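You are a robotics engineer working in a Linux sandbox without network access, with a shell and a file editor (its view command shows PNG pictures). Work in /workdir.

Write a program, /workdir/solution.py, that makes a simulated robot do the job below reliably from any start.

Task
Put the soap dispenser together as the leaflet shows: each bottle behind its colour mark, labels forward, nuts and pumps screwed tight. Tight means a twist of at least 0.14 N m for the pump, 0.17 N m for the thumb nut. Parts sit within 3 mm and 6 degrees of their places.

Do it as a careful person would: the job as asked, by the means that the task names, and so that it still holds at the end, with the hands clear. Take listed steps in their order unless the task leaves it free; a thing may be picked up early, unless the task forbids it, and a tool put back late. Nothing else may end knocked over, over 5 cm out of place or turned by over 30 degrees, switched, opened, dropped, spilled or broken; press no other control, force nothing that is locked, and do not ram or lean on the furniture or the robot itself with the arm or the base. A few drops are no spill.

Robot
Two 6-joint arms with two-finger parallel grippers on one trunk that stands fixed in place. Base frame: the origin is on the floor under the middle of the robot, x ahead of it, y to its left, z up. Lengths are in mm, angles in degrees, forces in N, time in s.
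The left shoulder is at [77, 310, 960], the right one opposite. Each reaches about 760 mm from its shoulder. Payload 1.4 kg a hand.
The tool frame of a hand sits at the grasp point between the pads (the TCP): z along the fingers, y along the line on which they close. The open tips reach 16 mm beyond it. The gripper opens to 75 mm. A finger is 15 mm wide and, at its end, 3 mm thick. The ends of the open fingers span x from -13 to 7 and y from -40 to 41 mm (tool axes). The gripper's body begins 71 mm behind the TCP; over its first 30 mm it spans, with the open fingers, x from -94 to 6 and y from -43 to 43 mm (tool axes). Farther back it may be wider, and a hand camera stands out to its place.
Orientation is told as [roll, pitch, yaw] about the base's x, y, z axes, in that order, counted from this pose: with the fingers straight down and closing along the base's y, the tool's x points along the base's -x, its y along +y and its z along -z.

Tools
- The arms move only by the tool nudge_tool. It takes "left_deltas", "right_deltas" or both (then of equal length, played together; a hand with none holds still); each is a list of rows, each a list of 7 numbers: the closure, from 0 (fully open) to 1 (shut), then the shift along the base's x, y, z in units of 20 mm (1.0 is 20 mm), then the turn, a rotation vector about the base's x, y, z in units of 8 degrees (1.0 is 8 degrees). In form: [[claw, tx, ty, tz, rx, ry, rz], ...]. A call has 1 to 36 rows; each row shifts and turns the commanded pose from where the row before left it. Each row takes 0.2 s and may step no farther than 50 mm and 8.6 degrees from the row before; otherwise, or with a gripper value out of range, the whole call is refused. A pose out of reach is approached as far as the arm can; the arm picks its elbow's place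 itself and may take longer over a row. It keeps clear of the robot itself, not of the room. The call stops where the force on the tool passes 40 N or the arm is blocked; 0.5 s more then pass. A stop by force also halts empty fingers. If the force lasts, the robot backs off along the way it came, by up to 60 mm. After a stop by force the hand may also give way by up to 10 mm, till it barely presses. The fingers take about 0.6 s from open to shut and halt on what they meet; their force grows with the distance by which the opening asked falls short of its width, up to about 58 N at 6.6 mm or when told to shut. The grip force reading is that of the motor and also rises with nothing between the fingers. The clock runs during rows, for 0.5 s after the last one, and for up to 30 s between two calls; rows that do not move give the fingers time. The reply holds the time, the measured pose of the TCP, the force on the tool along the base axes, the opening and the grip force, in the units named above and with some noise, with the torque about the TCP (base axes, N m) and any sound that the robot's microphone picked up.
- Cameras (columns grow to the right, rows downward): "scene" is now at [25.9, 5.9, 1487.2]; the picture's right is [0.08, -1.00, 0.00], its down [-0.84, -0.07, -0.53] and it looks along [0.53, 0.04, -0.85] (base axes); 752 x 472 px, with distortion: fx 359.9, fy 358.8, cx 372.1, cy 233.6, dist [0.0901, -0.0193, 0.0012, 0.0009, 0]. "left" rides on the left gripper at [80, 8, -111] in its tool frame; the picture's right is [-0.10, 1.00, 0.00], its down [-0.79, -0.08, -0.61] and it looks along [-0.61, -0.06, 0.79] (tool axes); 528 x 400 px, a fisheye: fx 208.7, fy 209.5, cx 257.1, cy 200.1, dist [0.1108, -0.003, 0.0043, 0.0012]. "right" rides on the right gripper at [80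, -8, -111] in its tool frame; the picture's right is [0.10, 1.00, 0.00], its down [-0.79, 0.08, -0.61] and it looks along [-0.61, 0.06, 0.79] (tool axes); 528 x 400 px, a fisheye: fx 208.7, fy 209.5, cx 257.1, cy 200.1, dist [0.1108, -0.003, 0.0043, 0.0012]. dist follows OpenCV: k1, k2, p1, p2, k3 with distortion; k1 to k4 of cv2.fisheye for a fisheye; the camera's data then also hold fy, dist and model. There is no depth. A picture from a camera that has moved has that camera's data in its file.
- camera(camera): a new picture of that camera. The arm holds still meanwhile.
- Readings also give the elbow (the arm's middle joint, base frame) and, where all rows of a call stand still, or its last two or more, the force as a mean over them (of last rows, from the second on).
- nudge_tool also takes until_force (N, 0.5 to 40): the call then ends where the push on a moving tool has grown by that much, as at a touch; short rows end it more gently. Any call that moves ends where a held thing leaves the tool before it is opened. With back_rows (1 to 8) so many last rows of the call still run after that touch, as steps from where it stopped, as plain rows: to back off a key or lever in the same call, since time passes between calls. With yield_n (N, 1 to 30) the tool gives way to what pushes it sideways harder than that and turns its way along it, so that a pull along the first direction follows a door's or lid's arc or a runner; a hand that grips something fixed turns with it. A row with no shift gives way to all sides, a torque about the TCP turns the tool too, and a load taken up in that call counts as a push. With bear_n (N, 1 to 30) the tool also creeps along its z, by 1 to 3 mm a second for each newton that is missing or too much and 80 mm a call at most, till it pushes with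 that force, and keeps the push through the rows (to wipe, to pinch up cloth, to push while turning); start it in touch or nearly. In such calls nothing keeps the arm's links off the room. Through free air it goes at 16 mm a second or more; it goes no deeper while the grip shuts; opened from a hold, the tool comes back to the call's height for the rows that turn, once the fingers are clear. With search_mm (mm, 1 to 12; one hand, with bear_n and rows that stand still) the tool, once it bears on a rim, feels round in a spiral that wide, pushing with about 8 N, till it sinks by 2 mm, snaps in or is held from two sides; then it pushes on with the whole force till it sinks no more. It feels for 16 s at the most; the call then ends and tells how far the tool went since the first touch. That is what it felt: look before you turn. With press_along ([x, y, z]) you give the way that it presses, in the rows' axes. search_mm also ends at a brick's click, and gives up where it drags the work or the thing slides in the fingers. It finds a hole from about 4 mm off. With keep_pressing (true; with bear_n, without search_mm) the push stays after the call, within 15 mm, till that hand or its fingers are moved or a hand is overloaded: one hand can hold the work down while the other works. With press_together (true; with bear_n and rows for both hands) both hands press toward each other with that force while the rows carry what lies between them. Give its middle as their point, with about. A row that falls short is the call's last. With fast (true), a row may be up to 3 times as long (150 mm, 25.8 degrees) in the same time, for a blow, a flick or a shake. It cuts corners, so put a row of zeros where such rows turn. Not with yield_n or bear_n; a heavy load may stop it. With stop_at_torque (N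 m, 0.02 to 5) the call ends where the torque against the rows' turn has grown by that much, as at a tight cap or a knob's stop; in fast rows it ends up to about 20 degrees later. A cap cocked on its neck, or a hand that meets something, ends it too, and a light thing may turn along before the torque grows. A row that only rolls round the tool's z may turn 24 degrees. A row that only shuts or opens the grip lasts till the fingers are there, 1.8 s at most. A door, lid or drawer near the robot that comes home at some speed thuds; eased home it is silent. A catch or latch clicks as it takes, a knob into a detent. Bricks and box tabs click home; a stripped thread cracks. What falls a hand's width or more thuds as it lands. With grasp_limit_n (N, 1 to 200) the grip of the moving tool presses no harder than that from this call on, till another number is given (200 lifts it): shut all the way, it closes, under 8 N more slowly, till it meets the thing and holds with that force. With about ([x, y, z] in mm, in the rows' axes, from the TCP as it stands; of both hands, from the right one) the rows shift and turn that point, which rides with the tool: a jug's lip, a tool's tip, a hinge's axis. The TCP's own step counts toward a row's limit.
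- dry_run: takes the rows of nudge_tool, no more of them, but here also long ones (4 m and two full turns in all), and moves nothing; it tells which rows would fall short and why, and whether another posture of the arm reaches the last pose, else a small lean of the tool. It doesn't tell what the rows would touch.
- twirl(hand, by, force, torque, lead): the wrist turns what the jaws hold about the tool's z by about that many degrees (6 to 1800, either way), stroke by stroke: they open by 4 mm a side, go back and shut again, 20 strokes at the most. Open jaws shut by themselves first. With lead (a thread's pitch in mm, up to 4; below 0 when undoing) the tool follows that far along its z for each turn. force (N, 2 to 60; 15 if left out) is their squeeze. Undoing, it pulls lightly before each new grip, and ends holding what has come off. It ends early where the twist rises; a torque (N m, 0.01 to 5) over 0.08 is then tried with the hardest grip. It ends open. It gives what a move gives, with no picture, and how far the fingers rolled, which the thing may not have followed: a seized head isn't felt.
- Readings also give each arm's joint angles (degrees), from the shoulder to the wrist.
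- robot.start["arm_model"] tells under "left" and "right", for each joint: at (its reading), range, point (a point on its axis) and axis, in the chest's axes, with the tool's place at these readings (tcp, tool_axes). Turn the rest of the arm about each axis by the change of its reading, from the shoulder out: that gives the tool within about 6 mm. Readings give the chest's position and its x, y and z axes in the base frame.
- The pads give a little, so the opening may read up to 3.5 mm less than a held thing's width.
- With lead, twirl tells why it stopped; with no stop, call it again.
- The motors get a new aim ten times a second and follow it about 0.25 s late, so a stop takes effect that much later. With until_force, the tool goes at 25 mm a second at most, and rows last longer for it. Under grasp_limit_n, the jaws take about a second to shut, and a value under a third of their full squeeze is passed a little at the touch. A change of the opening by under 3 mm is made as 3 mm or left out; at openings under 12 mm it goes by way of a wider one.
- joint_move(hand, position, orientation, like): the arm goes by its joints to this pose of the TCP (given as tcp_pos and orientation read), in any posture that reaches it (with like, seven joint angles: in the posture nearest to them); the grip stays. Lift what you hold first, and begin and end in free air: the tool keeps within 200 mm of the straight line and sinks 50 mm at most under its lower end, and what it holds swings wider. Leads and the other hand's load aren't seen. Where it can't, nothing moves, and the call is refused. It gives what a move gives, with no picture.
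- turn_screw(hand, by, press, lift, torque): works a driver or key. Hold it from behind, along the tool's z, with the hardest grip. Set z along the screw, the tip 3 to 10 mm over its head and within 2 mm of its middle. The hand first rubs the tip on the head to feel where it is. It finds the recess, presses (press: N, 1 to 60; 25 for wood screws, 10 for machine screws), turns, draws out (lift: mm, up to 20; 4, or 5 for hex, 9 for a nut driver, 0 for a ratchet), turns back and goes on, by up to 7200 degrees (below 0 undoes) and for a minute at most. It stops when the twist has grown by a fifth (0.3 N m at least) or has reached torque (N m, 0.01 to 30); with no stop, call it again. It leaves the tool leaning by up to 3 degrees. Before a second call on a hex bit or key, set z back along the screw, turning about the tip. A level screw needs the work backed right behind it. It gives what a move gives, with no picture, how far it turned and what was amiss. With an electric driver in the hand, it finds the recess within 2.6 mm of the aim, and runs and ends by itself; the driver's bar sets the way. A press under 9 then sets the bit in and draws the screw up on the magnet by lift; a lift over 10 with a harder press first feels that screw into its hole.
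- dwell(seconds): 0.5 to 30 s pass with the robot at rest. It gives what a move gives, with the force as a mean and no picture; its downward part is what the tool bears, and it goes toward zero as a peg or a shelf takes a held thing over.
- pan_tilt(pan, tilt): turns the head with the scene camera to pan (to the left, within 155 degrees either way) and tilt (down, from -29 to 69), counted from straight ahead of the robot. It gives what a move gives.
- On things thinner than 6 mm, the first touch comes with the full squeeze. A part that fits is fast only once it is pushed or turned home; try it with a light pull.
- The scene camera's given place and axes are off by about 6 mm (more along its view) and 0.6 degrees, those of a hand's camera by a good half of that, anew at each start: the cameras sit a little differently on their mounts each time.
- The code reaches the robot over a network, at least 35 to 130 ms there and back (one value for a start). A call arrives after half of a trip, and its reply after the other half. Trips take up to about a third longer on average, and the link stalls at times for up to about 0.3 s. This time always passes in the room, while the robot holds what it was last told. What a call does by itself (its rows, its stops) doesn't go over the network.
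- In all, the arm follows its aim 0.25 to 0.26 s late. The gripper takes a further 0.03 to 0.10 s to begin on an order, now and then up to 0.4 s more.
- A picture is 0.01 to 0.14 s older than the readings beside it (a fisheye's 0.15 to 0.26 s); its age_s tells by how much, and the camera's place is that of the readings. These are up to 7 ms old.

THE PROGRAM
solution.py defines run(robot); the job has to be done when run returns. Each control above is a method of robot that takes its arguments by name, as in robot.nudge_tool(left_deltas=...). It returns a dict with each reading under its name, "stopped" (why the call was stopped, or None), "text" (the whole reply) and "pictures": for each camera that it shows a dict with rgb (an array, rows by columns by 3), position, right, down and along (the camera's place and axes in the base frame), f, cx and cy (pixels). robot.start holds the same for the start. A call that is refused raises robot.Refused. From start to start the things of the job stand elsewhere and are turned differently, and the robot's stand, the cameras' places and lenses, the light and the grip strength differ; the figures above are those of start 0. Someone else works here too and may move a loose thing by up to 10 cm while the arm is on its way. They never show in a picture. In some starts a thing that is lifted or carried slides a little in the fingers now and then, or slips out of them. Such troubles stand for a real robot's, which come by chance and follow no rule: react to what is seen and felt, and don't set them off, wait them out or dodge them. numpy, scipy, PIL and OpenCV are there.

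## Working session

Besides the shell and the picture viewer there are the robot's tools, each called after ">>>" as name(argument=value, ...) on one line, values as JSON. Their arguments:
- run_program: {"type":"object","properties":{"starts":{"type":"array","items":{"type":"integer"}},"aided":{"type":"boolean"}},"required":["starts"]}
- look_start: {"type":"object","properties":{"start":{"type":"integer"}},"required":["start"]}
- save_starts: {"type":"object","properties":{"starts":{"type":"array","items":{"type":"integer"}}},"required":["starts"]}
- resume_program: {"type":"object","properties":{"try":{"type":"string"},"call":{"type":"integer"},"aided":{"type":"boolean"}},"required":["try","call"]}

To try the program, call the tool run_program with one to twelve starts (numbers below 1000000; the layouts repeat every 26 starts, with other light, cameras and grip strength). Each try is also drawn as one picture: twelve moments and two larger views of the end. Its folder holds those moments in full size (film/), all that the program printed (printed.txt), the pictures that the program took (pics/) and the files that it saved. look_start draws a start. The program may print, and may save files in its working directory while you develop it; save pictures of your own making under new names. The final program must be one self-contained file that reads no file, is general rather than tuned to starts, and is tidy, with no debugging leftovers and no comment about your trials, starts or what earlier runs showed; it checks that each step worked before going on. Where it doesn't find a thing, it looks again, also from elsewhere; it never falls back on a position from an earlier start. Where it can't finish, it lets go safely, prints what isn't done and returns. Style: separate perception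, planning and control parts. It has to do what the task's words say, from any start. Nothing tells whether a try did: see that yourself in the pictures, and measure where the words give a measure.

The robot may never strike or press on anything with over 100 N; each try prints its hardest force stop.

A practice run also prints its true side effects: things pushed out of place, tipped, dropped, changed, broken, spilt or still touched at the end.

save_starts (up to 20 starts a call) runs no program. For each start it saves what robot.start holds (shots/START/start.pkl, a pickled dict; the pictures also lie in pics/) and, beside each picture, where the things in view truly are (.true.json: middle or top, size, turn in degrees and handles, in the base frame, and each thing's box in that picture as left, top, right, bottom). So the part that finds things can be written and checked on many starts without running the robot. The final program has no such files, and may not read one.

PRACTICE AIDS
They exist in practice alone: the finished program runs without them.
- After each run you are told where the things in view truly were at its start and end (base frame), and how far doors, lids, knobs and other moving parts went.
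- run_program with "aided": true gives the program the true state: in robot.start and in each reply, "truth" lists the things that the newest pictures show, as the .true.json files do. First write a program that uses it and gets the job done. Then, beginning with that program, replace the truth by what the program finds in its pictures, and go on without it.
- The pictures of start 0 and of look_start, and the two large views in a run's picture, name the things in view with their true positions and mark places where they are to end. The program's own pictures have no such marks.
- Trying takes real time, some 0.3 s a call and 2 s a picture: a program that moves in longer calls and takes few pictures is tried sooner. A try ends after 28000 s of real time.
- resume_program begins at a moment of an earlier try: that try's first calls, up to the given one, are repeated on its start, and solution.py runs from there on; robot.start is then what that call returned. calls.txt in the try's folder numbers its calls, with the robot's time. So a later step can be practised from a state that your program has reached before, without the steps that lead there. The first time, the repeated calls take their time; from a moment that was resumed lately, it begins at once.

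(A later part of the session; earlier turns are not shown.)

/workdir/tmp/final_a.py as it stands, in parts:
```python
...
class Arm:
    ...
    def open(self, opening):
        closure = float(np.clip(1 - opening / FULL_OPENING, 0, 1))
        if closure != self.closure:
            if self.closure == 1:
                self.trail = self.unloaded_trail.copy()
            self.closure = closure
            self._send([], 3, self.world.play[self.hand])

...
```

View /workdir/tmp/a.png

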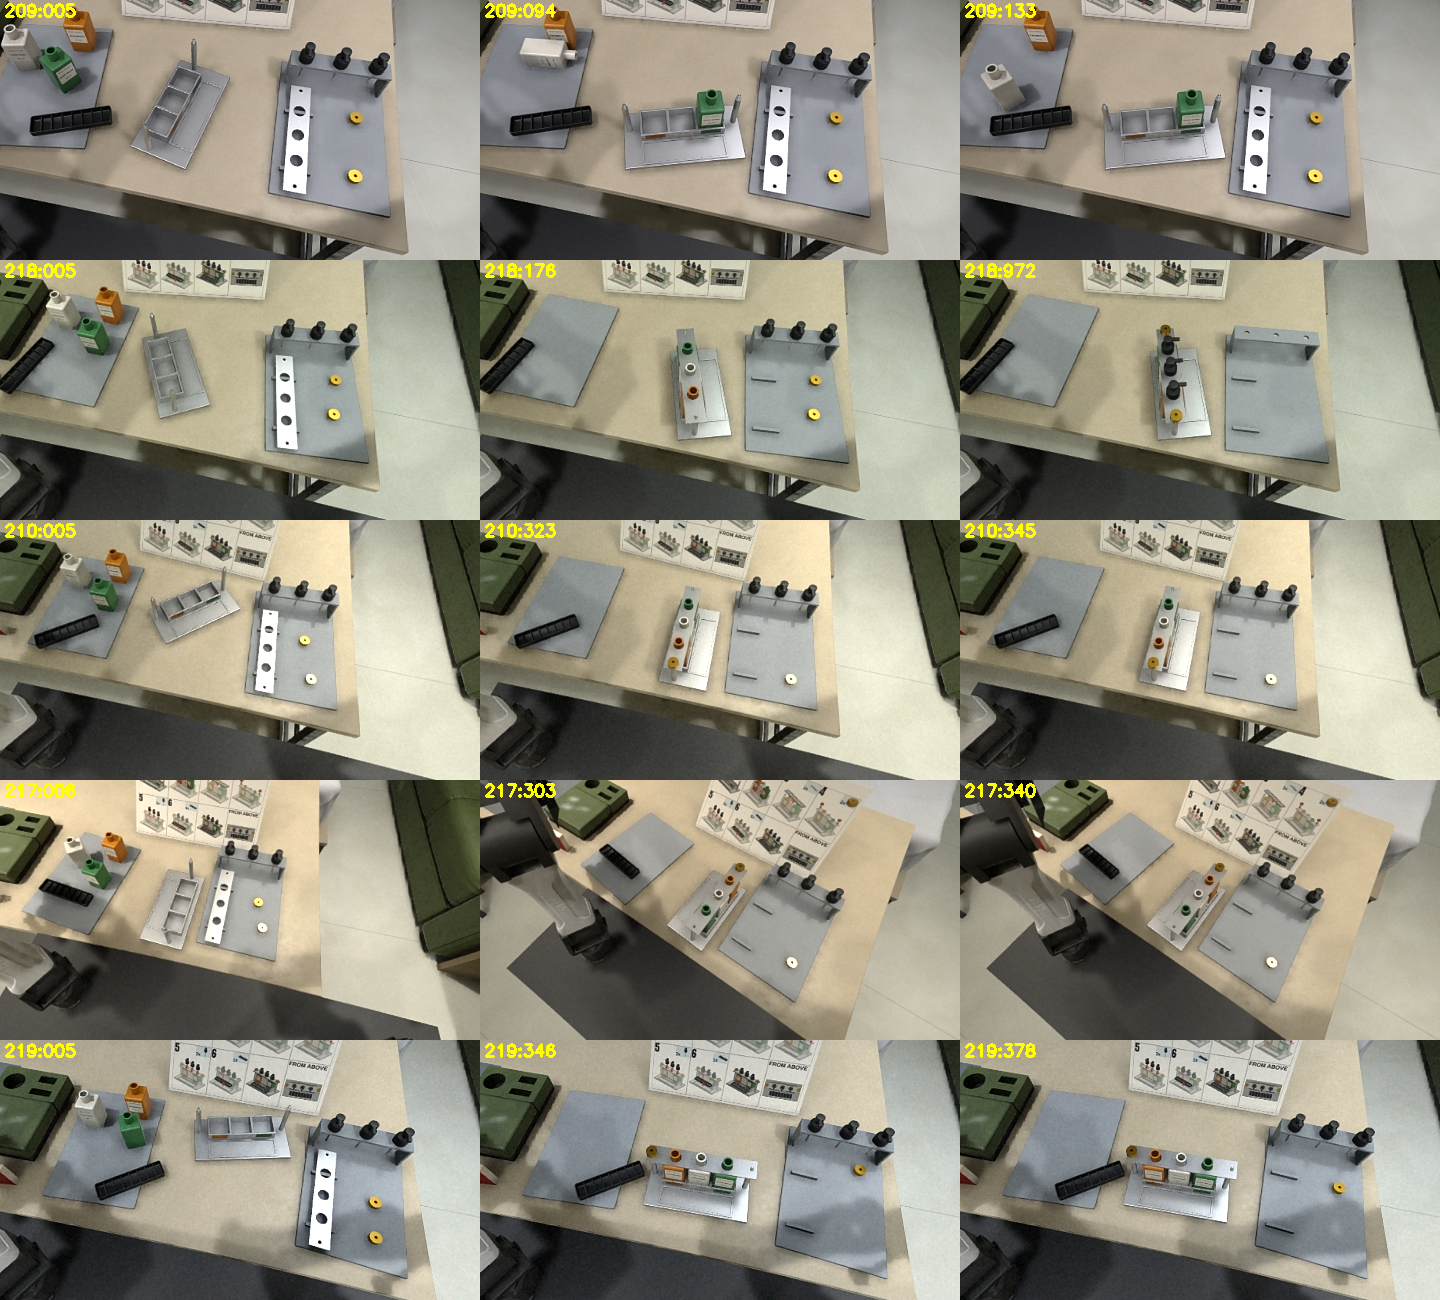

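```bash
cd /workdir && md5sum solution.py tmp/final_a.py && wc solution.py && cat tmp/end45.py && ls runs | tail -15
```

```text
ccbc4f207cc60646910d075762130d08  solution.py
ccbc4f207cc60646910d075762130d08  tmp/final_a.py
  2746  16914 138500 solution.py
import numpy as np
# holder, orange, white, green, plate, pan, 3 pumps, 2 nuts : x, y, z, yaw (as reported at the end of each try)
D={208:[(372,88,798,-69),(373,148,809,-71),(393,96,809,-71),(413,44,809,-71),(393,95,845,111),(342,76,760,-69),(368,146,842,-70),(388,94,842,-72),(408,42,842,-68),(355,197,854,0),(431,-5,854,0)],
209:[(379,80,798,-72),(382,140,809,-74),(399,86,809,-74),(417,33,809,-74),(399,86,845,-72),(347,68,760,-72),(411,32,842,-75),(377,138,842,-71),(394,85,842,-73),(366,189,854,0),(433,-16,854,0)],
210:[(389,62,798,0),(334,84,809,-2),(390,84,809,-2),(445,83,809,-2),(389,83,845,0),(390,28,760,0),(333,78,842,-3),(389,78,842,-3),(445,78,842,-1),(498,83,854,0),(282,84,854,0)],
211:[(347,93,798,4),(289,111,809,3),(345,115,809,3),(401,119,809,3),(344,115,845,4),(348,60,760,4),(289,106,842,2),(345,110,842,0),(401,114,842,3),(237,107,854,0),(453,123,854,0)],
212:[(410,79,798,104),(402,19,809,102),(388,74,809,102),(375,128,809,102),(389,73,845,104),(442,88,760,104),(407,20,842,102),(380,129,842,104),(394,75,842,105),(362,178,854,0),(415,-31,854,0)],
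213:[(341,107,798,6),(283,123,809,5),(339,129,809,5),(394,135,809,5),(339,130,845,6),(344,74,760,6),(283,117,842,3),(339,123,842,2),(395,129,842,4),(231,117,854,0),(446,140,854,0)],
214:[(386,118,798,175),(439,91,809,173),(384,96,809,173),(328,101,809,173),(383,96,845,-5),(388,151,760,-5),(384,101,842,174),(440,96,842,173),(328,106,842,175),(491,86,854,0),(276,105,854,0)],
215:[(352,123,798,-171),(411,110,809,-173),(355,102,809,-173),(300,93,809,-173),(355,102,845,9),(348,156,760,8),(299,99,842,-174),(355,107,842,-172),(410,115,842,-173),(462,118,854,0),(249,85,854,0)],
216:[(387,51,798,14),(327,59,809,12),(382,72,809,12),(436,85,809,12),(381,71,845,13),(394,18,760,-167),(328,54,842,12),(437,80,842,13),(383,67,842,15),(277,47,854,0),(487,97,854,0)],
217:[(343,160,798,177),(398,135,809,175),(342,138,809,175),(286,142,809,175),(342,138,845,-3),(346,194,760,-3),(343,144,842,176),(286,147,842,178),(398,141,842,177),(234,145,854,0),(450,132,854,0)],
218:[(390,51,798,17),(330,55,809,16),(383,72,809,16),(436,89,809,16),(383,73,845,17),(400,20,760,18),(385,67,842,18),(438,83,842,15),(331,50,842,17),(486,104,854,0),(280,40,854,0)],
219:[(335,40,798,-88),(355,96,809,-90),(357,40,809,-90),(358,-16,809,-90),(357,40,845,91),(301,38,760,92),(349,96,842,-87),(351,40,842,-86),(353,-16,842,-87),(353,148,854,0),(360,-68,854,0)]}
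start={208:(467,77,-64),209:(429,134,-12),210:(488,132,-49),211:(370,116,10),212:(488,77,103),213:(374,150,18),214:(444,137,175),215:(399,183,-159),216:(490,79,-13),217:(343,160,177),218:(424,174,28),219:(484,7,-76)}
wrap=lambda a,p=360:(a+p/2)%p-p/2
for s,R in D.items():
    R=np.array(R,float);h=R[0];c,n=np.cos(np.radians(h[3])),np.sin(np.radians(h[3]))
    L=(R[1:,:2]-h[:2])@np.array([[c,-n],[n,c]])
    goal=np.array([(-56,22),(0,22),(56,22),(0,22),(0,-33)]+[(56*round(x/56),16.5) for x in L[5:8,0]]+[(108*np.sign(x),22) for x in L[8:,0]])
    e=np.linalg.norm(L-goal,axis=1);y=abs(wrap(R[1:9,3]-h[3],np.array([360,360,360,180,180,360,360,360])))
    print(s,'max mm %.1f'%e.max(),'max deg',y.max(),'z ok',(R[1:,2]==[809]*3+[845,760]+[842]*3+[854]*2).all(),'pumps',sorted(goal[5:8,0]),'| holder moved %.0f mm %.0f deg'%(np.hypot(*(h[:2]-start[s][:2])),abs(wrap(h[3]-start[s][2]))))
044_start108
044_start115
044_start125
045_start208
045_start209
045_start210
045_start211
045_start212
045_start213
045_start214
045_start215
045_start216
045_start217
045_start218
045_start219
```

>>> run_program(starts=[220,221,222,223,224,225,226,227,228,229,230,231])

```text
start 220: the program ran to its end; ended at 2111 s after 916 calls; force stops 0; side effects: none; picture: runs/046_start220/film.png
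truly, at the start (base frame, mm): dispenser holder middle [410.0, 159.0, 798.0], turned -172.0 degrees; shampoo refill bottle middle [485.0, 312.0, 806.0], turned -64.0 degrees; conditioner refill bottle middle [448.0, 441.0, 806.0], turned -91.0 degrees; body wash refill bottle middle [387.0, 332.0, 806.0], turned -91.0 degrees; lock plate middle [340.0, -114.0, 763.0], turned 5.0 degrees; drip pan middle [325.0, 458.0, 757.0], turned -38.0 degrees; pump middle [485.0, -97.0, 813.0], turned -85.0 degrees; pump middle [490.0, -167.0, 813.0], turned -85.0 degrees; pump middle [496.0, -237.0, 813.0], turned -85.0 degrees; thumb nut middle [305.0, -231.0, 756.0], turned 72.0 degrees; thumb nut middle [401.0, -221.0, 756.0], turned 79.0 degrees; note block middle [258.0, 585.0, 780.0], turned -86.0 degrees; bottle board middle [388.0, 387.0, 744.0], turned -91.0 degrees; steel cup middle [258.0, 680.0, 777.0], turned -90.0 degrees; green caddy middle [435.0, 630.0, 772.0], turned -90.0 degrees; pump board middle [381.0, -176.0, 780.0], turned -85.0 degrees
truly, at the end (base frame, mm): dispenser holder middle [371.0, 118.0, 798.0], turned -180.0 degrees; shampoo refill bottle middle [427.0, 97.0, 809.0], turned 179.0 degrees; conditioner refill bottle middle [371.0, 96.0, 809.0], turned 179.0 degrees; body wash refill bottle middle [315.0, 96.0, 809.0], turned 179.0 degrees; lock plate middle [370.0, 96.0, 845.0], turned 0.0 degrees; drip pan middle [371.0, 152.0, 760.0], turned 0.0 degrees; pump middle [371.0, 102.0, 842.0], turned -178.0 degrees; pump middle [428.0, 102.0, 842.0], turned 162.0 degrees; pump middle [315.0, 102.0, 842.0], turned -180.0 degrees; thumb nut middle [479.0, 97.0, 854.0], turned 82.0 degrees; thumb nut middle [263.0, 96.0, 854.0], turned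 -162.0 degrees; note block middle [258.0, 585.0, 780.0], turned -86.0 degrees; steel cup middle [258.0, 680.0, 777.0], turned -90.0 degrees; green caddy middle [435.0, 630.0, 772.0], turned -90.0 degrees; bottle board middle [388.0, 387.0, 744.0], turned -91.0 degrees
Could not screw the second nut on: the second nut is not where it was.
The dispenser is put together.

start 221: the program ran to its end; ended at 1814 s after 814 calls; force stops 0; side effects: none; picture: runs/046_start221/film.png
truly, at the start (base frame, mm): dispenser holder middle [343.0, 135.0, 798.0], turned -28.0 degrees; shampoo refill bottle middle [484.0, 363.0, 806.0], turned -144.0 degrees; conditioner refill bottle middle [449.0, 453.0, 806.0], turned -89.0 degrees; body wash refill bottle middle [391.0, 342.0, 806.0], turned -89.0 degrees; lock plate middle [364.0, -80.0, 763.0], turned 2.0 degrees; drip pan middle [320.0, 417.0, 757.0], turned -85.0 degrees; pump middle [509.0, -70.0, 813.0], turned -88.0 degrees; pump middle [511.0, -140.0, 813.0], turned -88.0 degrees; pump middle [514.0, -210.0, 813.0], turned -88.0 degrees; thumb nut middle [336.0, -174.0, 756.0], turned 60.0 degrees; thumb nut middle [383.0, -189.0, 756.0], turned -88.0 degrees; bottle board middle [390.0, 397.0, 744.0], turned -89.0 degrees; pump board middle [402.0, -143.0, 780.0], turned -88.0 degrees
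truly, at the end (base frame, mm): dispenser holder middle [347.0, 92.0, 798.0], turned -22.0 degrees; shampoo refill bottle middle [303.0, 133.0, 809.0], turned -24.0 degrees; conditioner refill bottle middle [355.0, 112.0, 809.0], turned -24.0 degrees; body wash refill bottle middle [407.0, 91.0, 809.0], turned -24.0 degrees; lock plate middle [354.0, 112.0, 845.0], turned -23.0 degrees; drip pan middle [334.0, 60.0, 760.0], turned -22.0 degrees; pump middle [301.0, 128.0, 842.0], turned -19.0 degrees; pump middle [404.0, 86.0, 842.0], turned -25.0 degrees; pump middle [353.0, 107.0, 842.0], turned -21.0 degrees; thumb nut middle [455.0, 71.0, 854.0], turned 31.0 degrees; thumb nut middle [255.0, 153.0, 854.0], turned -53.0 degrees; note block middle [258.0, 585.0, 780.0], turned -86.0 degrees; steel cup middle [258.0, 680.0, 777.0], turned -90.0 degrees; green caddy middle [435.0, 630.0, 772.0], turned -90.0 degrees; bottle board middle [390.0, 397.0, 744.0], turned -89.0 degrees
The dispenser is put together.

start 222: the program ran to its end; ended at 1966 s after 850 calls; force stops 0; side effects: none; picture: runs/046_start222/film.png
truly, at the start (base frame, mm): dispenser holder middle [433.0, 111.0, 798.0], turned 10.0 degrees; shampoo refill bottle middle [552.0, 378.0, 806.0], turned -63.0 degrees; conditioner refill bottle middle [523.0, 492.0, 806.0], turned -90.0 degrees; body wash refill bottle middle [451.0, 392.0, 806.0], turned -105.0 degrees; lock plate middle [414.0, -83.0, 763.0], turned 5.0 degrees; drip pan middle [353.0, 438.0, 757.0], turned -90.0 degrees; pump middle [558.0, -66.0, 813.0], turned -85.0 degrees; pump middle [564.0, -136.0, 813.0], turned -85.0 degrees; pump middle [570.0, -205.0, 813.0], turned -85.0 degrees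; thumb nut middle [394.0, -208.0, 756.0], turned 85.0 degrees; thumb nut middle [439.0, -191.0, 756.0], turned -85.0 degrees; note block middle [308.0, 635.0, 780.0], turned -86.0 degrees; bottle board middle [463.0, 437.0, 744.0], turned -90.0 degrees; steel cup middle [308.0, 730.0, 777.0], turned -90.0 degrees; green caddy middle [485.0, 680.0, 772.0], turned -90.0 degrees; pump board middle [455.0, -145.0, 780.0], turned -85.0 degrees
truly, at the end (base frame, mm): dispenser holder middle [376.0, 102.0, 798.0], turned 95.0 degrees; shampoo refill bottle middle [359.0, 44.0, 809.0], turned 93.0 degrees; conditioner refill bottle middle [354.0, 100.0, 809.0], turned 93.0 degrees; body wash refill bottle middle [349.0, 156.0, 809.0], turned 93.0 degrees; lock plate middle [354.0, 99.0, 845.0], turned 95.0 degrees; drip pan middle [409.0, 104.0, 760.0], turned 95.0 degrees; pump middle [359.0, 100.0, 842.0], turned 92.0 degrees; pump middle [364.0, 44.0, 842.0], turned 94.0 degrees; pump middle [354.0, 156.0, 842.0], turned 94.0 degrees; thumb nut middle [344.0, 207.0, 854.0], turned 103.0 degrees; thumb nut middle [363.0, -8.0, 854.0], turned -4.0 degrees; note block middle [308.0, 635.0, 780.0], turned -86.0 degrees; steel cup middle [308.0, 730.0, 777.0], turned -90.0 degrees; green caddy middle [485.0, 680.0, 772.0], turned -90.0 degrees; bottle board middle [463.0, 437.0, 744.0], turned -90.0 degrees
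The dispenser is put together.

start 223: the program ran to its end; ended at 1918 s after 850 calls; force stops 0; side effects: none; picture: runs/046_start223/film.png
truly, at the start (base frame, mm): dispenser holder middle [358.0, 189.0, 798.0], turned 169.0 degrees; shampoo refill bottle middle [486.0, 369.0, 806.0], turned -98.0 degrees; conditioner refill bottle middle [455.0, 445.0, 806.0], turned 163.0 degrees; body wash refill bottle middle [388.0, 366.0, 806.0], turned -68.0 degrees; lock plate middle [369.0, -68.0, 763.0], turned 3.0 degrees; drip pan middle [343.0, 526.0, 757.0], turned -167.0 degrees; pump middle [514.0, -56.0, 813.0], turned -87.0 degrees; pump middle [517.0, -126.0, 813.0], turned -87.0 degrees; pump middle [520.0, -196.0, 813.0], turned -87.0 degrees; thumb nut middle [332.0, -177.0, 756.0], turned -41.0 degrees; thumb nut middle [390.0, -177.0, 756.0], turned -87.0 degrees; bottle board middle [390.0, 438.0, 744.0], turned -98.0 degrees; pump board middle [408.0, -131.0, 780.0], turned -87.0 degrees; leaflet middle [709.0, 191.0, 873.0], turned -85.0 degrees
truly, at the end (base frame, mm): dispenser holder middle [357.0, 150.0, 798.0], turned 171.0 degrees; shampoo refill bottle middle [408.0, 120.0, 809.0], turned 169.0 degrees; conditioner refill bottle middle [353.0, 129.0, 809.0], turned 169.0 degrees; body wash refill bottle middle [298.0, 138.0, 809.0], turned 169.0 degrees; lock plate middle [353.0, 129.0, 845.0], turned -9.0 degrees; drip pan middle [362.0, 183.0, 760.0], turned 170.0 degrees; pump middle [354.0, 134.0, 842.0], turned 170.0 degrees; pump middle [299.0, 143.0, 842.0], turned 169.0 degrees; pump middle [409.0, 125.0, 842.0], turned 171.0 degrees; thumb nut middle [460.0, 111.0, 854.0], turned -62.0 degrees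; thumb nut middle [246.0, 146.0, 854.0], turned -49.0 degrees; note block middle [258.0, 635.0, 780.0], turned -86.0 degrees; steel cup middle [258.0, 730.0, 777.0], turned -90.0 degrees; bottle board middle [390.0, 438.0, 744.0], turned -98.0 degrees; green caddy middle [435.0, 680.0, 772.0], turned -90.0 degrees
The dispenser is put together.

start 224: the program ran to its end; ended at 1967 s after 869 calls; force stops 0; side effects: none; picture: runs/046_start224/film.png
truly, at the start (base frame, mm): dispenser holder middle [365.0, 136.0, 798.0], turned 19.0 degrees; shampoo refill bottle middle [476.0, 377.0, 806.0], turned -93.0 degrees; conditioner refill bottle middle [436.0, 489.0, 806.0], turned -93.0 degrees; body wash refill bottle middle [371.0, 382.0, 806.0], turned -93.0 degrees; lock plate middle [374.0, -68.0, 763.0], turned 1.0 degrees; drip pan middle [317.0, 534.0, 757.0], turned 171.0 degrees; pump middle [519.0, -60.0, 813.0], turned -89.0 degrees; pump middle [521.0, -130.0, 813.0], turned -89.0 degrees; pump middle [522.0, -200.0, 813.0], turned -89.0 degrees; thumb nut middle [312.0, -180.0, 756.0], turned -89.0 degrees; thumb nut middle [428.0, -158.0, 756.0], turned 57.0 degrees; bottle board middle [374.0, 437.0, 744.0], turned -93.0 degrees; leaflet middle [694.0, 112.0, 873.0], turned -88.0 degrees; pump board middle [411.0, -132.0, 780.0], turned -89.0 degrees
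truly, at the end (base frame, mm): dispenser holder middle [342.0, 86.0, 798.0], turned 13.0 degrees; shampoo refill bottle middle [283.0, 95.0, 809.0], turned 11.0 degrees; conditioner refill bottle middle [337.0, 108.0, 809.0], turned 11.0 degrees; body wash refill bottle middle [392.0, 120.0, 809.0], turned 11.0 degrees; lock plate middle [337.0, 107.0, 845.0], turned 12.0 degrees; drip pan middle [349.0, 53.0, 760.0], turned -167.0 degrees; pump middle [339.0, 102.0, 842.0], turned 16.0 degrees; pump middle [284.0, 90.0, 842.0], turned 12.0 degrees; pump middle [393.0, 114.0, 842.0], turned 11.0 degrees; thumb nut middle [232.0, 84.0, 854.0], turned -62.0 degrees; thumb nut middle [443.0, 131.0, 854.0], turned 42.0 degrees; note block middle [258.0, 635.0, 780.0], turned -86.0 degrees; steel cup middle [258.0, 730.0, 777.0], turned -90.0 degrees; bottle board middle [374.0, 437.0, 744.0], turned -93.0 degrees; green caddy middle [435.0, 680.0, 772.0], turned -90.0 degrees
The dispenser is put together.

start 225: the program ran to its end; ended at 2295 s after 1015 calls; force stops 0; side effects: none; picture: runs/046_start225/film.png
truly, at the start (base frame, mm): dispenser holder middle [485.0, 92.0, 798.0], turned -41.0 degrees; shampoo refill bottle middle [526.0, 293.0, 806.0], turned 116.0 degrees; conditioner refill bottle middle [497.0, 414.0, 806.0], turned -95.0 degrees; body wash refill bottle middle [428.0, 310.0, 806.0], turned -95.0 degrees; lock plate middle [420.0, -138.0, 763.0], turned 0.0 degrees; drip pan middle [344.0, 386.0, 757.0], turned 73.0 degrees; pump middle [566.0, -133.0, 813.0], turned -90.0 degrees; pump middle [566.0, -203.0, 813.0], turned -90.0 degrees; pump middle [566.0, -273.0, 813.0], turned -90.0 degrees; thumb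 nut middle [349.0, -255.0, 756.0], turned 32.0 degrees; thumb nut middle [421.0, -238.0, 756.0], turned -42.0 degrees; note block middle [308.0, 585.0, 780.0], turned -86.0 degrees; bottle board middle [433.0, 364.0, 744.0], turned -95.0 degrees; steel cup middle [308.0, 680.0, 777.0], turned -90.0 degrees; green caddy middle [485.0, 630.0, 772.0], turned -90.0 degrees; pump board middle [456.0, -203.0, 780.0], turned -90.0 degrees
truly, at the end (base frame, mm): dispenser holder middle [368.0, 104.0, 798.0], turned -63.0 degrees; shampoo refill bottle middle [363.0, 164.0, 809.0], turned -65.0 degrees; conditioner refill bottle middle [388.0, 114.0, 809.0], turned -65.0 degrees; body wash refill bottle middle [413.0, 64.0, 809.0], turned -65.0 degrees; lock plate middle [388.0, 113.0, 845.0], turned -64.0 degrees; drip pan middle [339.0, 88.0, 760.0], turned -63.0 degrees; pump middle [383.0, 111.0, 842.0], turned -64.0 degrees; pump middle [358.0, 161.0, 842.0], turned -63.0 degrees; pump middle [408.0, 62.0, 842.0], turned -65.0 degrees; thumb nut middle [437.0, 17.0, 854.0], turned 31.0 degrees; thumb nut middle [340.0, 210.0, 854.0], turned 88.0 degrees; note block middle [308.0, 585.0, 780.0], turned -86.0 degrees; steel cup middle [308.0, 680.0, 777.0], turned -90.0 degrees; green caddy middle [485.0, 630.0, 772.0], turned -90.0 degrees; bottle board middle [433.0, 364.0, 744.0], turned -95.0 degrees
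Could not put the lock plate on: the plate would not go in.
The dispenser is put together.

start 226: the program ran to its end; ended at 1915 s after 839 calls; force stops 0; side effects: none; picture: runs/046_start226/film.png
truly, at the start (base frame, mm): dispenser holder middle [471.0, 119.0, 798.0], turned -77.0 degrees; shampoo refill bottle middle [499.0, 357.0, 806.0], turned -82.0 degrees; conditioner refill bottle middle [454.0, 434.0, 806.0], turned 79.0 degrees; body wash refill bottle middle [395.0, 343.0, 806.0], turned -82.0 degrees; lock plate middle [376.0, -109.0, 763.0], turned 1.0 degrees; drip pan middle [291.0, 326.0, 757.0], turned 89.0 degrees; pump middle [521.0, -101.0, 813.0], turned -89.0 degrees; pump middle [523.0, -171.0, 813.0], turned -89.0 degrees; pump middle [525.0, -241.0, 813.0], turned -89.0 degrees; thumb nut middle [372.0, -214.0, 756.0], turned -154.0 degrees; thumb nut middle [435.0, -207.0, 756.0], turned 120.0 degrees; note block middle [258.0, 635.0, 780.0], turned -86.0 degrees; bottle board middle [388.0, 397.0, 744.0], turned -82.0 degrees; steel cup middle [258.0, 730.0, 777.0], turned -90.0 degrees; green caddy middle [435.0, 680.0, 772.0], turned -90.0 degrees; pump board middle [414.0, -173.0, 780.0], turned -89.0 degrees
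truly, at the end (base frame, mm): dispenser holder middle [349.0, 77.0, 798.0], turned -78.0 degrees; shampoo refill bottle middle [359.0, 136.0, 809.0], turned -80.0 degrees; conditioner refill bottle middle [370.0, 81.0, 809.0], turned -80.0 degrees; body wash refill bottle middle [382.0, 26.0, 809.0], turned -80.0 degrees; lock plate middle [371.0, 81.0, 845.0], turned 102.0 degrees; drip pan middle [316.0, 69.0, 760.0], turned -78.0 degrees; pump middle [376.0, 25.0, 842.0], turned -77.0 degrees; pump middle [365.0, 80.0, 842.0], turned -77.0 degrees; pump middle [353.0, 135.0, 842.0], turned -78.0 degrees; thumb nut middle [392.0, -24.0, 854.0], turned 173.0 degrees; thumb nut middle [348.0, 187.0, 854.0], turned 114.0 degrees; note block middle [258.0, 635.0, 780.0], turned -86.0 degrees; steel cup middle [258.0, 730.0, 777.0], turned -90.0 degrees; green caddy middle [435.0, 680.0, 772.0], turned -90.0 degrees; bottle board middle [388.0, 397.0, 744.0], turned -82.0 degrees
The dispenser is put together.

start 227: the program ran to its end; ended at 1940 s after 817 calls; force stops 0; side effects: none; picture: runs/046_start227/film.png
truly, at the start (base frame, mm): dispenser holder middle [369.0, 118.0, 798.0], turned -17.0 degrees; shampoo refill bottle middle [502.0, 428.0, 806.0], turned -85.0 degrees; conditioner refill bottle middle [433.0, 515.0, 806.0], turned -23.0 degrees; body wash refill bottle middle [397.0, 419.0, 806.0], turned -85.0 degrees; lock plate middle [354.0, -56.0, 763.0], turned 0.0 degrees; drip pan middle [306.0, 480.0, 757.0], turned 116.0 degrees; pump middle [500.0, -50.0, 813.0], turned -90.0 degrees; pump middle [500.0, -120.0, 813.0], turned -90.0 degrees; pump middle [501.0, -190.0, 813.0], turned -90.0 degrees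; thumb nut middle [335.0, -162.0, 756.0], turned -72.0 degrees; thumb nut middle [396.0, -156.0, 756.0], turned -24.0 degrees; pump board middle [391.0, -121.0, 780.0], turned -90.0 degrees; bottle board middle [393.0, 474.0, 744.0], turned -85.0 degrees; leaflet middle [734.0, 165.0, 873.0], turned -107.0 degrees
truly, at the end (base frame, mm): dispenser holder middle [350.0, 102.0, 798.0], turned -16.0 degrees; shampoo refill bottle middle [302.0, 139.0, 809.0], turned -18.0 degrees; conditioner refill bottle middle [356.0, 123.0, 809.0], turned -18.0 degrees; body wash refill bottle middle [409.0, 107.0, 809.0], turned -18.0 degrees; lock plate middle [356.0, 122.0, 845.0], turned -16.0 degrees; drip pan middle [341.0, 69.0, 760.0], turned 164.0 degrees; pump middle [300.0, 133.0, 842.0], turned -18.0 degrees; pump middle [408.0, 102.0, 842.0], turned -15.0 degrees; pump middle [354.0, 118.0, 842.0], turned -17.0 degrees; thumb nut middle [252.0, 153.0, 854.0], turned -130.0 degrees; thumb nut middle [459.0, 93.0, 854.0], turned -15.0 degrees; note block middle [258.0, 685.0, 780.0], turned -86.0 degrees; steel cup middle [258.0, 780.0, 777.0], turned -90.0 degrees; bottle board middle [393.0, 474.0, 744.0], turned -85.0 degrees; green caddy middle [435.0, 730.0, 772.0], turned -90.0 degrees
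Could not screw the first nut on: the first nut is not where it was.
The dispenser is put together.

start 228: the program ran to its end; ended at 1989 s after 874 calls; force stops 0; side effects: none; picture: runs/046_start228/film.png
truly, at the start (base frame, mm): dispenser holder middle [408.0, 138.0, 798.0], turned 20.0 degrees; shampoo refill bottle middle [552.0, 382.0, 806.0], turned -88.0 degrees; conditioner refill bottle middle [519.0, 504.0, 806.0], turned -124.0 degrees; body wash refill bottle middle [447.0, 378.0, 806.0], turned -88.0 degrees; lock plate middle [416.0, -95.0, 763.0], turned 1.0 degrees; drip pan middle [356.0, 339.0, 757.0], turned 105.0 degrees; pump middle [562.0, -88.0, 813.0], turned -89.0 degrees; pump middle [563.0, -158.0, 813.0], turned -89.0 degrees; pump middle [563.0, -228.0, 813.0], turned -89.0 degrees; thumb nut middle [354.0, -205.0, 756.0], turned -89.0 degrees; thumb nut middle [481.0, -223.0, 756.0], turned 145.0 degrees; note block middle [308.0, 635.0, 780.0], turned -86.0 degrees; bottle board middle [445.0, 433.0, 744.0], turned -88.0 degrees; steel cup middle [308.0, 730.0, 777.0], turned -90.0 degrees; green caddy middle [485.0, 680.0, 772.0], turned -90.0 degrees; pump board middle [453.0, -159.0, 780.0], turned -89.0 degrees
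truly, at the end (base frame, mm): dispenser holder middle [358.0, 84.0, 798.0], turned 85.0 degrees; shampoo refill bottle middle [331.0, 30.0, 809.0], turned 84.0 degrees; conditioner refill bottle middle [336.0, 86.0, 809.0], turned 84.0 degrees; body wash refill bottle middle [340.0, 142.0, 809.0], turned 84.0 degrees; lock plate middle [336.0, 87.0, 845.0], turned -95.0 degrees; drip pan middle [391.0, 83.0, 760.0], turned -95.0 degrees; pump middle [337.0, 30.0, 842.0], turned 84.0 degrees; pump middle [346.0, 141.0, 842.0], turned 85.0 degrees; pump middle [341.0, 86.0, 842.0], turned 85.0 degrees; thumb nut middle [327.0, -22.0, 854.0], turned -8.0 degrees; thumb nut middle [344.0, 194.0, 854.0], turned -125.0 degrees; note block middle [308.0, 635.0, 780.0], turned -86.0 degrees; steel cup middle [308.0, 730.0, 777.0], turned -90.0 degrees; bottle board middle [445.0, 433.0, 744.0], turned -88.0 degrees; green caddy middle [485.0, 680.0, 772.0], turned -90.0 degrees
The dispenser is put together.

start 229: the program ran to its end; ended at 1933 s after 831 calls; force stops 0; side effects: none; picture: runs/046_start229/film.png
truly, at the start (base frame, mm): dispenser holder middle [351.0, 127.0, 798.0], turned -22.0 degrees; shampoo refill bottle middle [435.0, 312.0, 806.0], turned -88.0 degrees; conditioner refill bottle middle [386.0, 420.0, 806.0], turned -88.0 degrees; body wash refill bottle middle [331.0, 308.0, 806.0], turned -88.0 degrees; lock plate middle [322.0, -110.0, 763.0], turned -3.0 degrees; drip pan middle [260.0, 436.0, 757.0], turned 39.0 degrees; pump middle [468.0, -114.0, 813.0], turned -93.0 degrees; pump middle [464.0, -184.0, 813.0], turned -93.0 degrees; pump middle [459.0, -254.0, 813.0], turned -93.0 degrees; thumb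 nut middle [252.0, -216.0, 756.0], turned -93.0 degrees; thumb nut middle [373.0, -240.0, 756.0], turned -106.0 degrees; pump board middle [354.0, -177.0, 780.0], turned -93.0 degrees; bottle board middle [328.0, 363.0, 744.0], turned -88.0 degrees; leaflet middle [669.0, 104.0, 873.0], turned -89.0 degrees
truly, at the end (base frame, mm): dispenser holder middle [356.0, 88.0, 798.0], turned -22.0 degrees; shampoo refill bottle middle [312.0, 129.0, 809.0], turned -24.0 degrees; conditioner refill bottle middle [364.0, 108.0, 809.0], turned -24.0 degrees; body wash refill bottle middle [416.0, 87.0, 809.0], turned -24.0 degrees; lock plate middle [363.0, 109.0, 845.0], turned -22.0 degrees; drip pan middle [344.0, 56.0, 760.0], turned -22.0 degrees; pump middle [311.0, 124.0, 842.0], turned -18.0 degrees; pump middle [414.0, 82.0, 842.0], turned -24.0 degrees; pump middle [362.0, 103.0, 842.0], turned -20.0 degrees; thumb nut middle [264.0, 149.0, 854.0], turned -160.0 degrees; thumb nut middle [464.0, 68.0, 854.0], turned -78.0 degrees; note block middle [208.0, 585.0, 780.0], turned -86.0 degrees; steel cup middle [208.0, 680.0, 777.0], turned -90.0 degrees; green caddy middle [385.0, 630.0, 772.0], turned -90.0 degrees; bottle board middle [328.0, 363.0, 744.0], turned -88.0 degrees
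The dispenser is put together.

start 230: the program ran to its end; ended at 1883 s after 832 calls; force stops 0; side effects: none; picture: runs/046_start230/film.png
truly, at the start (base frame, mm): dispenser holder middle [403.0, 131.0, 798.0], turned -8.0 degrees; shampoo refill bottle middle [496.0, 323.0, 806.0], turned -93.0 degrees; conditioner refill bottle middle [449.0, 420.0, 806.0], turned -105.0 degrees; body wash refill bottle middle [392.0, 329.0, 806.0], turned -93.0 degrees; lock plate middle [371.0, -146.0, 763.0], turned 3.0 degrees; drip pan middle [299.0, 398.0, 757.0], turned -120.0 degrees; pump middle [516.0, -133.0, 813.0], turned -87.0 degrees; pump middle [520.0, -203.0, 813.0], turned -87.0 degrees; pump middle [524.0, -273.0, 813.0], turned -87.0 degrees; thumb nut middle [313.0, -260.0, 756.0], turned -87.0 degrees; thumb nut middle [422.0, -267.0, 756.0], turned -179.0 degrees; note block middle [258.0, 585.0, 780.0], turned -86.0 degrees; bottle board middle [395.0, 383.0, 744.0], turned -93.0 degrees; steel cup middle [258.0, 680.0, 777.0], turned -90.0 degrees; green caddy middle [435.0, 630.0, 772.0], turned -90.0 degrees; pump board middle [411.0, -209.0, 780.0], turned -87.0 degrees
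truly, at the end (base frame, mm): dispenser holder middle [349.0, 94.0, 798.0], turned -6.0 degrees; shampoo refill bottle middle [295.0, 122.0, 809.0], turned -8.0 degrees; conditioner refill bottle middle [351.0, 116.0, 809.0], turned -8.0 degrees; body wash refill bottle middle [407.0, 110.0, 809.0], turned -8.0 degrees; lock plate middle [351.0, 115.0, 845.0], turned -6.0 degrees; drip pan middle [344.0, 61.0, 760.0], turned 174.0 degrees; pump middle [350.0, 110.0, 842.0], turned -6.0 degrees; pump middle [406.0, 105.0, 842.0], turned -11.0 degrees; pump middle [295.0, 116.0, 842.0], turned -7.0 degrees; thumb nut middle [244.0, 127.0, 854.0], turned -81.0 degrees; thumb nut middle [458.0, 105.0, 854.0], turned -124.0 degrees; note block middle [258.0, 585.0, 780.0], turned -86.0 degrees; steel cup middle [258.0, 680.0, 777.0], turned -90.0 degrees; green caddy middle [435.0, 630.0, 772.0], turned -90.0 degrees; bottle board middle [395.0, 383.0, 744.0], turned -93.0 degrees
The dispenser is put together.

start 231: the program ran to its end; ended at 2121 s after 939 calls; force stops 0; side effects: none; picture: runs/046_start231/film.png
truly, at the start (base frame, mm): dispenser holder middle [394.0, 179.0, 798.0], turned 165.0 degrees; shampoo refill bottle middle [481.0, 392.0, 806.0], turned -71.0 degrees; conditioner refill bottle middle [437.0, 493.0, 806.0], turned 166.0 degrees; body wash refill bottle middle [384.0, 410.0, 806.0], turned -92.0 degrees; lock plate middle [352.0, -46.0, 763.0], turned 4.0 degrees; drip pan middle [292.0, 527.0, 757.0], turned 117.0 degrees; pump middle [497.0, -30.0, 813.0], turned -86.0 degrees; pump middle [502.0, -100.0, 813.0], turned -86.0 degrees; pump middle [507.0, -170.0, 813.0], turned -86.0 degrees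; thumb nut middle [315.0, -163.0, 756.0], turned -154.0 degrees; thumb nut middle [428.0, -142.0, 756.0], turned 177.0 degrees; bottle board middle [387.0, 465.0, 744.0], turned -92.0 degrees; pump board middle [393.0, -108.0, 780.0], turned -86.0 degrees; leaflet middle [724.0, 226.0, 873.0], turned -88.0 degrees
truly, at the end (base frame, mm): dispenser holder middle [373.0, 129.0, 798.0], turned 167.0 degrees; shampoo refill bottle middle [423.0, 94.0, 809.0], turned 165.0 degrees; conditioner refill bottle middle [368.0, 107.0, 809.0], turned 165.0 degrees; body wash refill bottle middle [314.0, 120.0, 809.0], turned 165.0 degrees; lock plate middle [368.0, 108.0, 845.0], turned -13.0 degrees; drip pan middle [382.0, 161.0, 760.0], turned 167.0 degrees; pump middle [370.0, 113.0, 842.0], turned 164.0 degrees; pump middle [424.0, 100.0, 842.0], turned 165.0 degrees; pump middle [315.0, 126.0, 842.0], turned 167.0 degrees; thumb nut middle [474.0, 82.0, 854.0], turned 3.0 degrees; thumb nut middle [263.0, 132.0, 854.0], turned 94.0 degrees; note block middle [258.0, 685.0, 780.0], turned -86.0 degrees; steel cup middle [258.0, 780.0, 777.0], turned -90.0 degrees; bottle board middle [387.0, 465.0, 744.0], turned -92.0 degrees; green caddy middle [435.0, 730.0, 772.0], turned -90.0 degrees
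Could not put the green bottle in: the left arm was stopped: stopped in row 5 (left hand): the held thing left the tool; the commanded pose is now the measured one.
The dispenser is put together.
```

```bash
cd /workdir && cat > tmp/end46.py <<'E'
import numpy as np
D={220:[(371,118,798,-180),(427,97,809,179),(371,96,809,179),(315,96,809,179),(370,96,845,0),(371,152,760,0),(371,102,842,-178),(428,102,842,162),(315,102,842,-180),(479,97,854,0),(263,96,854,0)],
221:[(347,92,798,-22),(303,133,809,-24),(355,112,809,-24),(407,91,809,-24),(354,112,845,-23),(334,60,760,-22),(301,128,842,-19),(404,86,842,-25),(353,107,842,-21),(455,71,854,0),(255,153,854,0)],
222:[(376,102,798,95),(359,44,809,93),(354,100,809,93),(349,156,809,93),(354,99,845,95),(409,104,760,95),(359,100,842,92),(364,44,842,94),(354,156,842,94),(344,207,854,0),(363,-8,854,0)],
223:[(357,150,798,171),(408,120,809,169),(353,129,809,169),(298,138,809,169),(353,129,845,-9),(362,183,760,170),(354,134,842,170),(299,143,842,169),(409,125,842,171),(460,111,854,0),(246,146,854,0)],
224:[(342,86,798,13),(283,95,809,11),(337,108,809,11),(392,120,809,11),(337,107,845,12),(349,53,760,-167),(339,102,842,16),(284,90,842,12),(393,114,842,11),(232,84,854,0),(443,131,854,0)],
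225:[(368,104,798,-63),(363,164,809,-65),(388,114,809,-65),(413,64,809,-65),(388,113,845,-64),(339,88,760,-63),(383,111,842,-64),(358,161,842,-63),(408,62,842,-65),(437,17,854,0),(340,210,854,0)],
226:[(349,77,798,-78),(359,136,809,-80),(370,81,809,-80),(382,26,809,-80),(371,81,845,102),(316,69,760,-78),(376,25,842,-77),(365,80,842,-77),(353,135,842,-78),(392,-24,854,0),(348,187,854,0)],
227:[(350,102,798,-16),(302,139,809,-18),(356,123,809,-18),(409,107,809,-18),(356,122,845,-16),(341,69,760,164),(300,133,842,-18),(408,102,842,-15),(354,118,842,-17),(252,153,854,0),(459,93,854,0)],
228:[(358,84,798,85),(331,30,809,84),(336,86,809,84),(340,142,809,84),(336,87,845,-95),(391,83,760,-95),(337,30,842,84),(346,141,842,85),(341,86,842,85),(327,-22,854,0),(344,194,854,0)],
229:[(356,88,798,-22),(312,129,809,-24),(364,108,809,-24),(416,87,809,-24),(363,109,845,-22),(344,56,760,-22),(311,124,842,-18),(414,82,842,-24),(362,103,842,-20),(264,149,854,0),(464,68,854,0)],
230:[(349,94,798,-6),(295,122,809,-8),(351,116,809,-8),(407,110,809,-8),(351,115,845,-6),(344,61,760,174),(350,110,842,-6),(406,105,842,-11),(295,116,842,-7),(244,127,854,0),(458,105,854,0)],
231:[(373,129,798,167),(423,94,809,165),(368,107,809,165),(314,120,809,165),(368,108,845,-13),(382,161,760,167),(370,113,842,164),(424,100,842,165),(315,126,842,167),(474,82,854,0),(263,132,854,0)]}
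start={220:(410,159,-172),221:(343,135,-28),222:(433,111,10),223:(358,189,169),224:(365,136,19),225:(485,92,-41),226:(471,119,-77),227:(369,118,-17),228:(408,138,20),229:(351,127,-22),230:(403,131,-8),231:(394,179,165)}
exec(open('/workdir/tmp/end45.py').read().split("wrap=lambda",1)[1].join(["wrap=lambda",""]))
E
python3 tmp/end46.py; cat runs/046_start220/printed.txt; ls runs/046_start220/pics | wc -l; wc -l src/m*.py; grep -n "^def \|^class \|    def " src/m8*.py src/m9*.py
```

```text
220 max mm 1.1 max deg 18.0 z ok True pumps [np.float64(-56.0), np.float64(0.0), np.float64(56.0)] | holder moved 57 mm 8 deg
221 max mm 1.5 max deg 3.0 z ok True pumps [np.float64(-56.0), np.float64(0.0), np.float64(56.0)] | holder moved 43 mm 6 deg
222 max mm 1.1 max deg 3.0 z ok True pumps [np.float64(-56.0), np.float64(0.0), np.float64(56.0)] | holder moved 58 mm 85 deg
223 max mm 1.2 max deg 2.0 z ok True pumps [np.float64(-56.0), np.float64(0.0), np.float64(56.0)] | holder moved 39 mm 2 deg
224 max mm 1.0 max deg 3.0 z ok True pumps [np.float64(-56.0), np.float64(0.0), np.float64(56.0)] | holder moved 55 mm 6 deg
225 max mm 1.4 max deg 2.0 z ok True pumps [np.float64(-56.0), np.float64(0.0), np.float64(56.0)] | holder moved 118 mm 22 deg
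226 max mm 1.3 max deg 2.0 z ok True pumps [np.float64(-56.0), np.float64(0.0), np.float64(56.0)] | holder moved 129 mm 1 deg
227 max mm 1.3 max deg 2.0 z ok True pumps [np.float64(-56.0), np.float64(0.0), np.float64(56.0)] | holder moved 25 mm 1 deg
228 max mm 1.9 max deg 1.0 z ok True pumps [np.float64(-56.0), np.float64(0.0), np.float64(56.0)] | holder moved 74 mm 65 deg
229 max mm 1.4 max deg 4.0 z ok True pumps [np.float64(-56.0), np.float64(0.0), np.float64(56.0)] | holder moved 39 mm 0 deg
230 max mm 1.6 max deg 5.0 z ok True pumps [np.float64(-56.0), np.float64(0.0), np.float64(56.0)] | holder moved 65 mm 2 deg
231 max mm 1.6 max deg 3.0 z ok True pumps [np.float64(-56.0), np.float64(0.0), np.float64(56.0)] | holder moved 54 mm 2 deg
Could not screw the second nut on: the second nut is not where it was.
The dispenser is put together.
402
   186 src/m1_geometry.py
   285 src/m2_shapes.py
   182 src/m3_vision.py
   275 src/m4_world.py
   411 src/m5_finder.py
   394 src/m6_plan.py
   148 src/m7_arm.py
   456 src/m8_hands.py
   409 src/m9_job.py
  2746 total
src/m8_hands.py:20:def circling(pose, middle, radius):
src/m8_hands.py:28:def steps_to(start, end):
src/m8_hands.py:33:class Hands:
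src/m8_hands.py:36:    def __init__(self, robot, world, watch):
src/m8_hands.py:46:    def park(self, *hands):
src/m8_hands.py:52:    def travel(self, hand, pose):
src/m8_hands.py:58:    def miss(self, name, goal, points):
src/m8_hands.py:62:    def close_in(self, hand, name, goal, points, within):
src/m8_hands.py:71:    def line_up(self, hand, name, goal, points, within, *expected):
src/m8_hands.py:82:    def grips(self, hand, name):
src/m8_hands.py:86:    def shut_on(self, hand, name, force):
src/m8_hands.py:91:    def approach(self, name, take):
src/m8_hands.py:95:        def over(height):
src/m8_hands.py:106:    def grip(self, name, plan):
src/m8_hands.py:121:    def take(self, name, plan):
src/m8_hands.py:131:    def lift(self, hand, name):
src/m8_hands.py:142:    def check_load(self, hand, name, *expected):
src/m8_hands.py:148:    def bring(self, hand, name, pose):
src/m8_hands.py:154:    def shift(self, hand, name, start, end, step=4.0):
src/m8_hands.py:158:    def let_go(self, hand, name, parent, pose, spread=SEATED):
src/m8_hands.py:166:    def put_down(self, hand, name, parent, pose):
src/m8_hands.py:170:        def over(height):
src/m8_hands.py:178:    def rub(self, name, take, shift):
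src/m8_hands.py:188:    def drag(self, plan):
src/m8_hands.py:213:    def feed(self, hand, name, seat, points, feed):
src/m8_hands.py:215:        def over(height):
src/m8_hands.py:218:        def goes_in(depth, entered):
src/m8_hands.py:244:    def hook_on(self, hand, name, seat):
src/m8_hands.py:248:        def stop(ahead, height, tip):
src/m8_hands.py:262:    def leave_on_thread(self, hand, name, seat, depth, angle):
src/m8_hands.py:272:    def put_back(self, hand, name):
src/m8_hands.py:278:    def set_down(self, hand, name):
src/m8_hands.py:288:    def clear(self):
src/m8_hands.py:307:class Screwing:
src/m8_hands.py:310:    def __init__(self, hands, name):
src/m8_hands.py:319:    def height(self):
src/m8_hands.py:324:    def turn(self):
src/m8_hands.py:328:    def _around(self, yaw, rise=0.0):
src/m8_hands.py:332:    def _grip_yaw(self, sense):
src/m8_hands.py:340:    def _swing_to(self, yaw):
src/m8_hands.py:349:    def _grip(self, sense, force):
src/m8_hands.py:359:    def _release(self):
src/m8_hands.py:367:    def _believe_turned(self, angle, sunk, spread):
src/m8_hands.py:371:    def find_nozzle(self):
src/m8_hands.py:382:    def point(self, goal):
src/m8_hands.py:399:    def _turn_by(self, angle, press):
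src/m8_hands.py:414:    def tighten(self):
src/m8_hands.py:432:    def _stroke(self, press):
src/m9_job.py:20:def tipped_pan(end, pitch, along, forward, up):
src/m9_job.py:26:class Job:
src/m9_job.py:29:    def __init__(self, robot):
src/m9_job.py:34:    def steps(self):
src/m9_job.py:43:    def run(self):
src/m9_job.py:49:    def attempt(self, what, method, *arguments):
src/m9_job.py:65:    def look_from(self, hand, place, worth):
src/m9_job.py:73:    def locate(self, *names):
src/m9_job.py:89:    def search_near(self, name, place):
src/m9_job.py:96:        def shown(view):
src/m9_job.py:99:        def worth(view):
src/m9_job.py:113:    def get_acquainted(self):
src/m9_job.py:135:    def read_label(self, name):
src/m9_job.py:139:        def worth(view):
src/m9_job.py:153:    def inspect(self, hand, name):
src/m9_job.py:158:        def worth(view):
src/m9_job.py:166:    def sits(self, name, seat, across=2.7, up=1.5, tilt=3.0):
src/m9_job.py:174:    def rest(self, name, seat):
src/m9_job.py:181:    def plan(self, name, ways):
src/m9_job.py:195:    def rearrange(self, name):
src/m9_job.py:209:    def stand_holder(self):
src/m9_job.py:223:    def ways_to(self, seat, heights, cost=0.0):
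src/m9_job.py:227:    def bottle_ways(self, name, side):
src/m9_job.py:239:    def fit_bottle(self, name):
src/m9_job.py:269:    def fit_plate(self):
src/m9_job.py:289:    def is_threaded(self, name, axis, highest):
src/m9_job.py:297:    def fit_nut(self, name):
src/m9_job.py:306:            def stud():
src/m9_job.py:320:    def neck_seat(self, bottle, yaw=0.0):
src/m9_job.py:324:    def fit_pump(self, name):
src/m9_job.py:336:            def seat():
src/m9_job.py:357:    def fit_pan(self):
src/m9_job.py:374:    def lay_pan(self):
src/m9_job.py:385:        def over(y, z):
src/m9_job.py:400:    def check(self):
src/m9_job.py:408:def run(robot):
```

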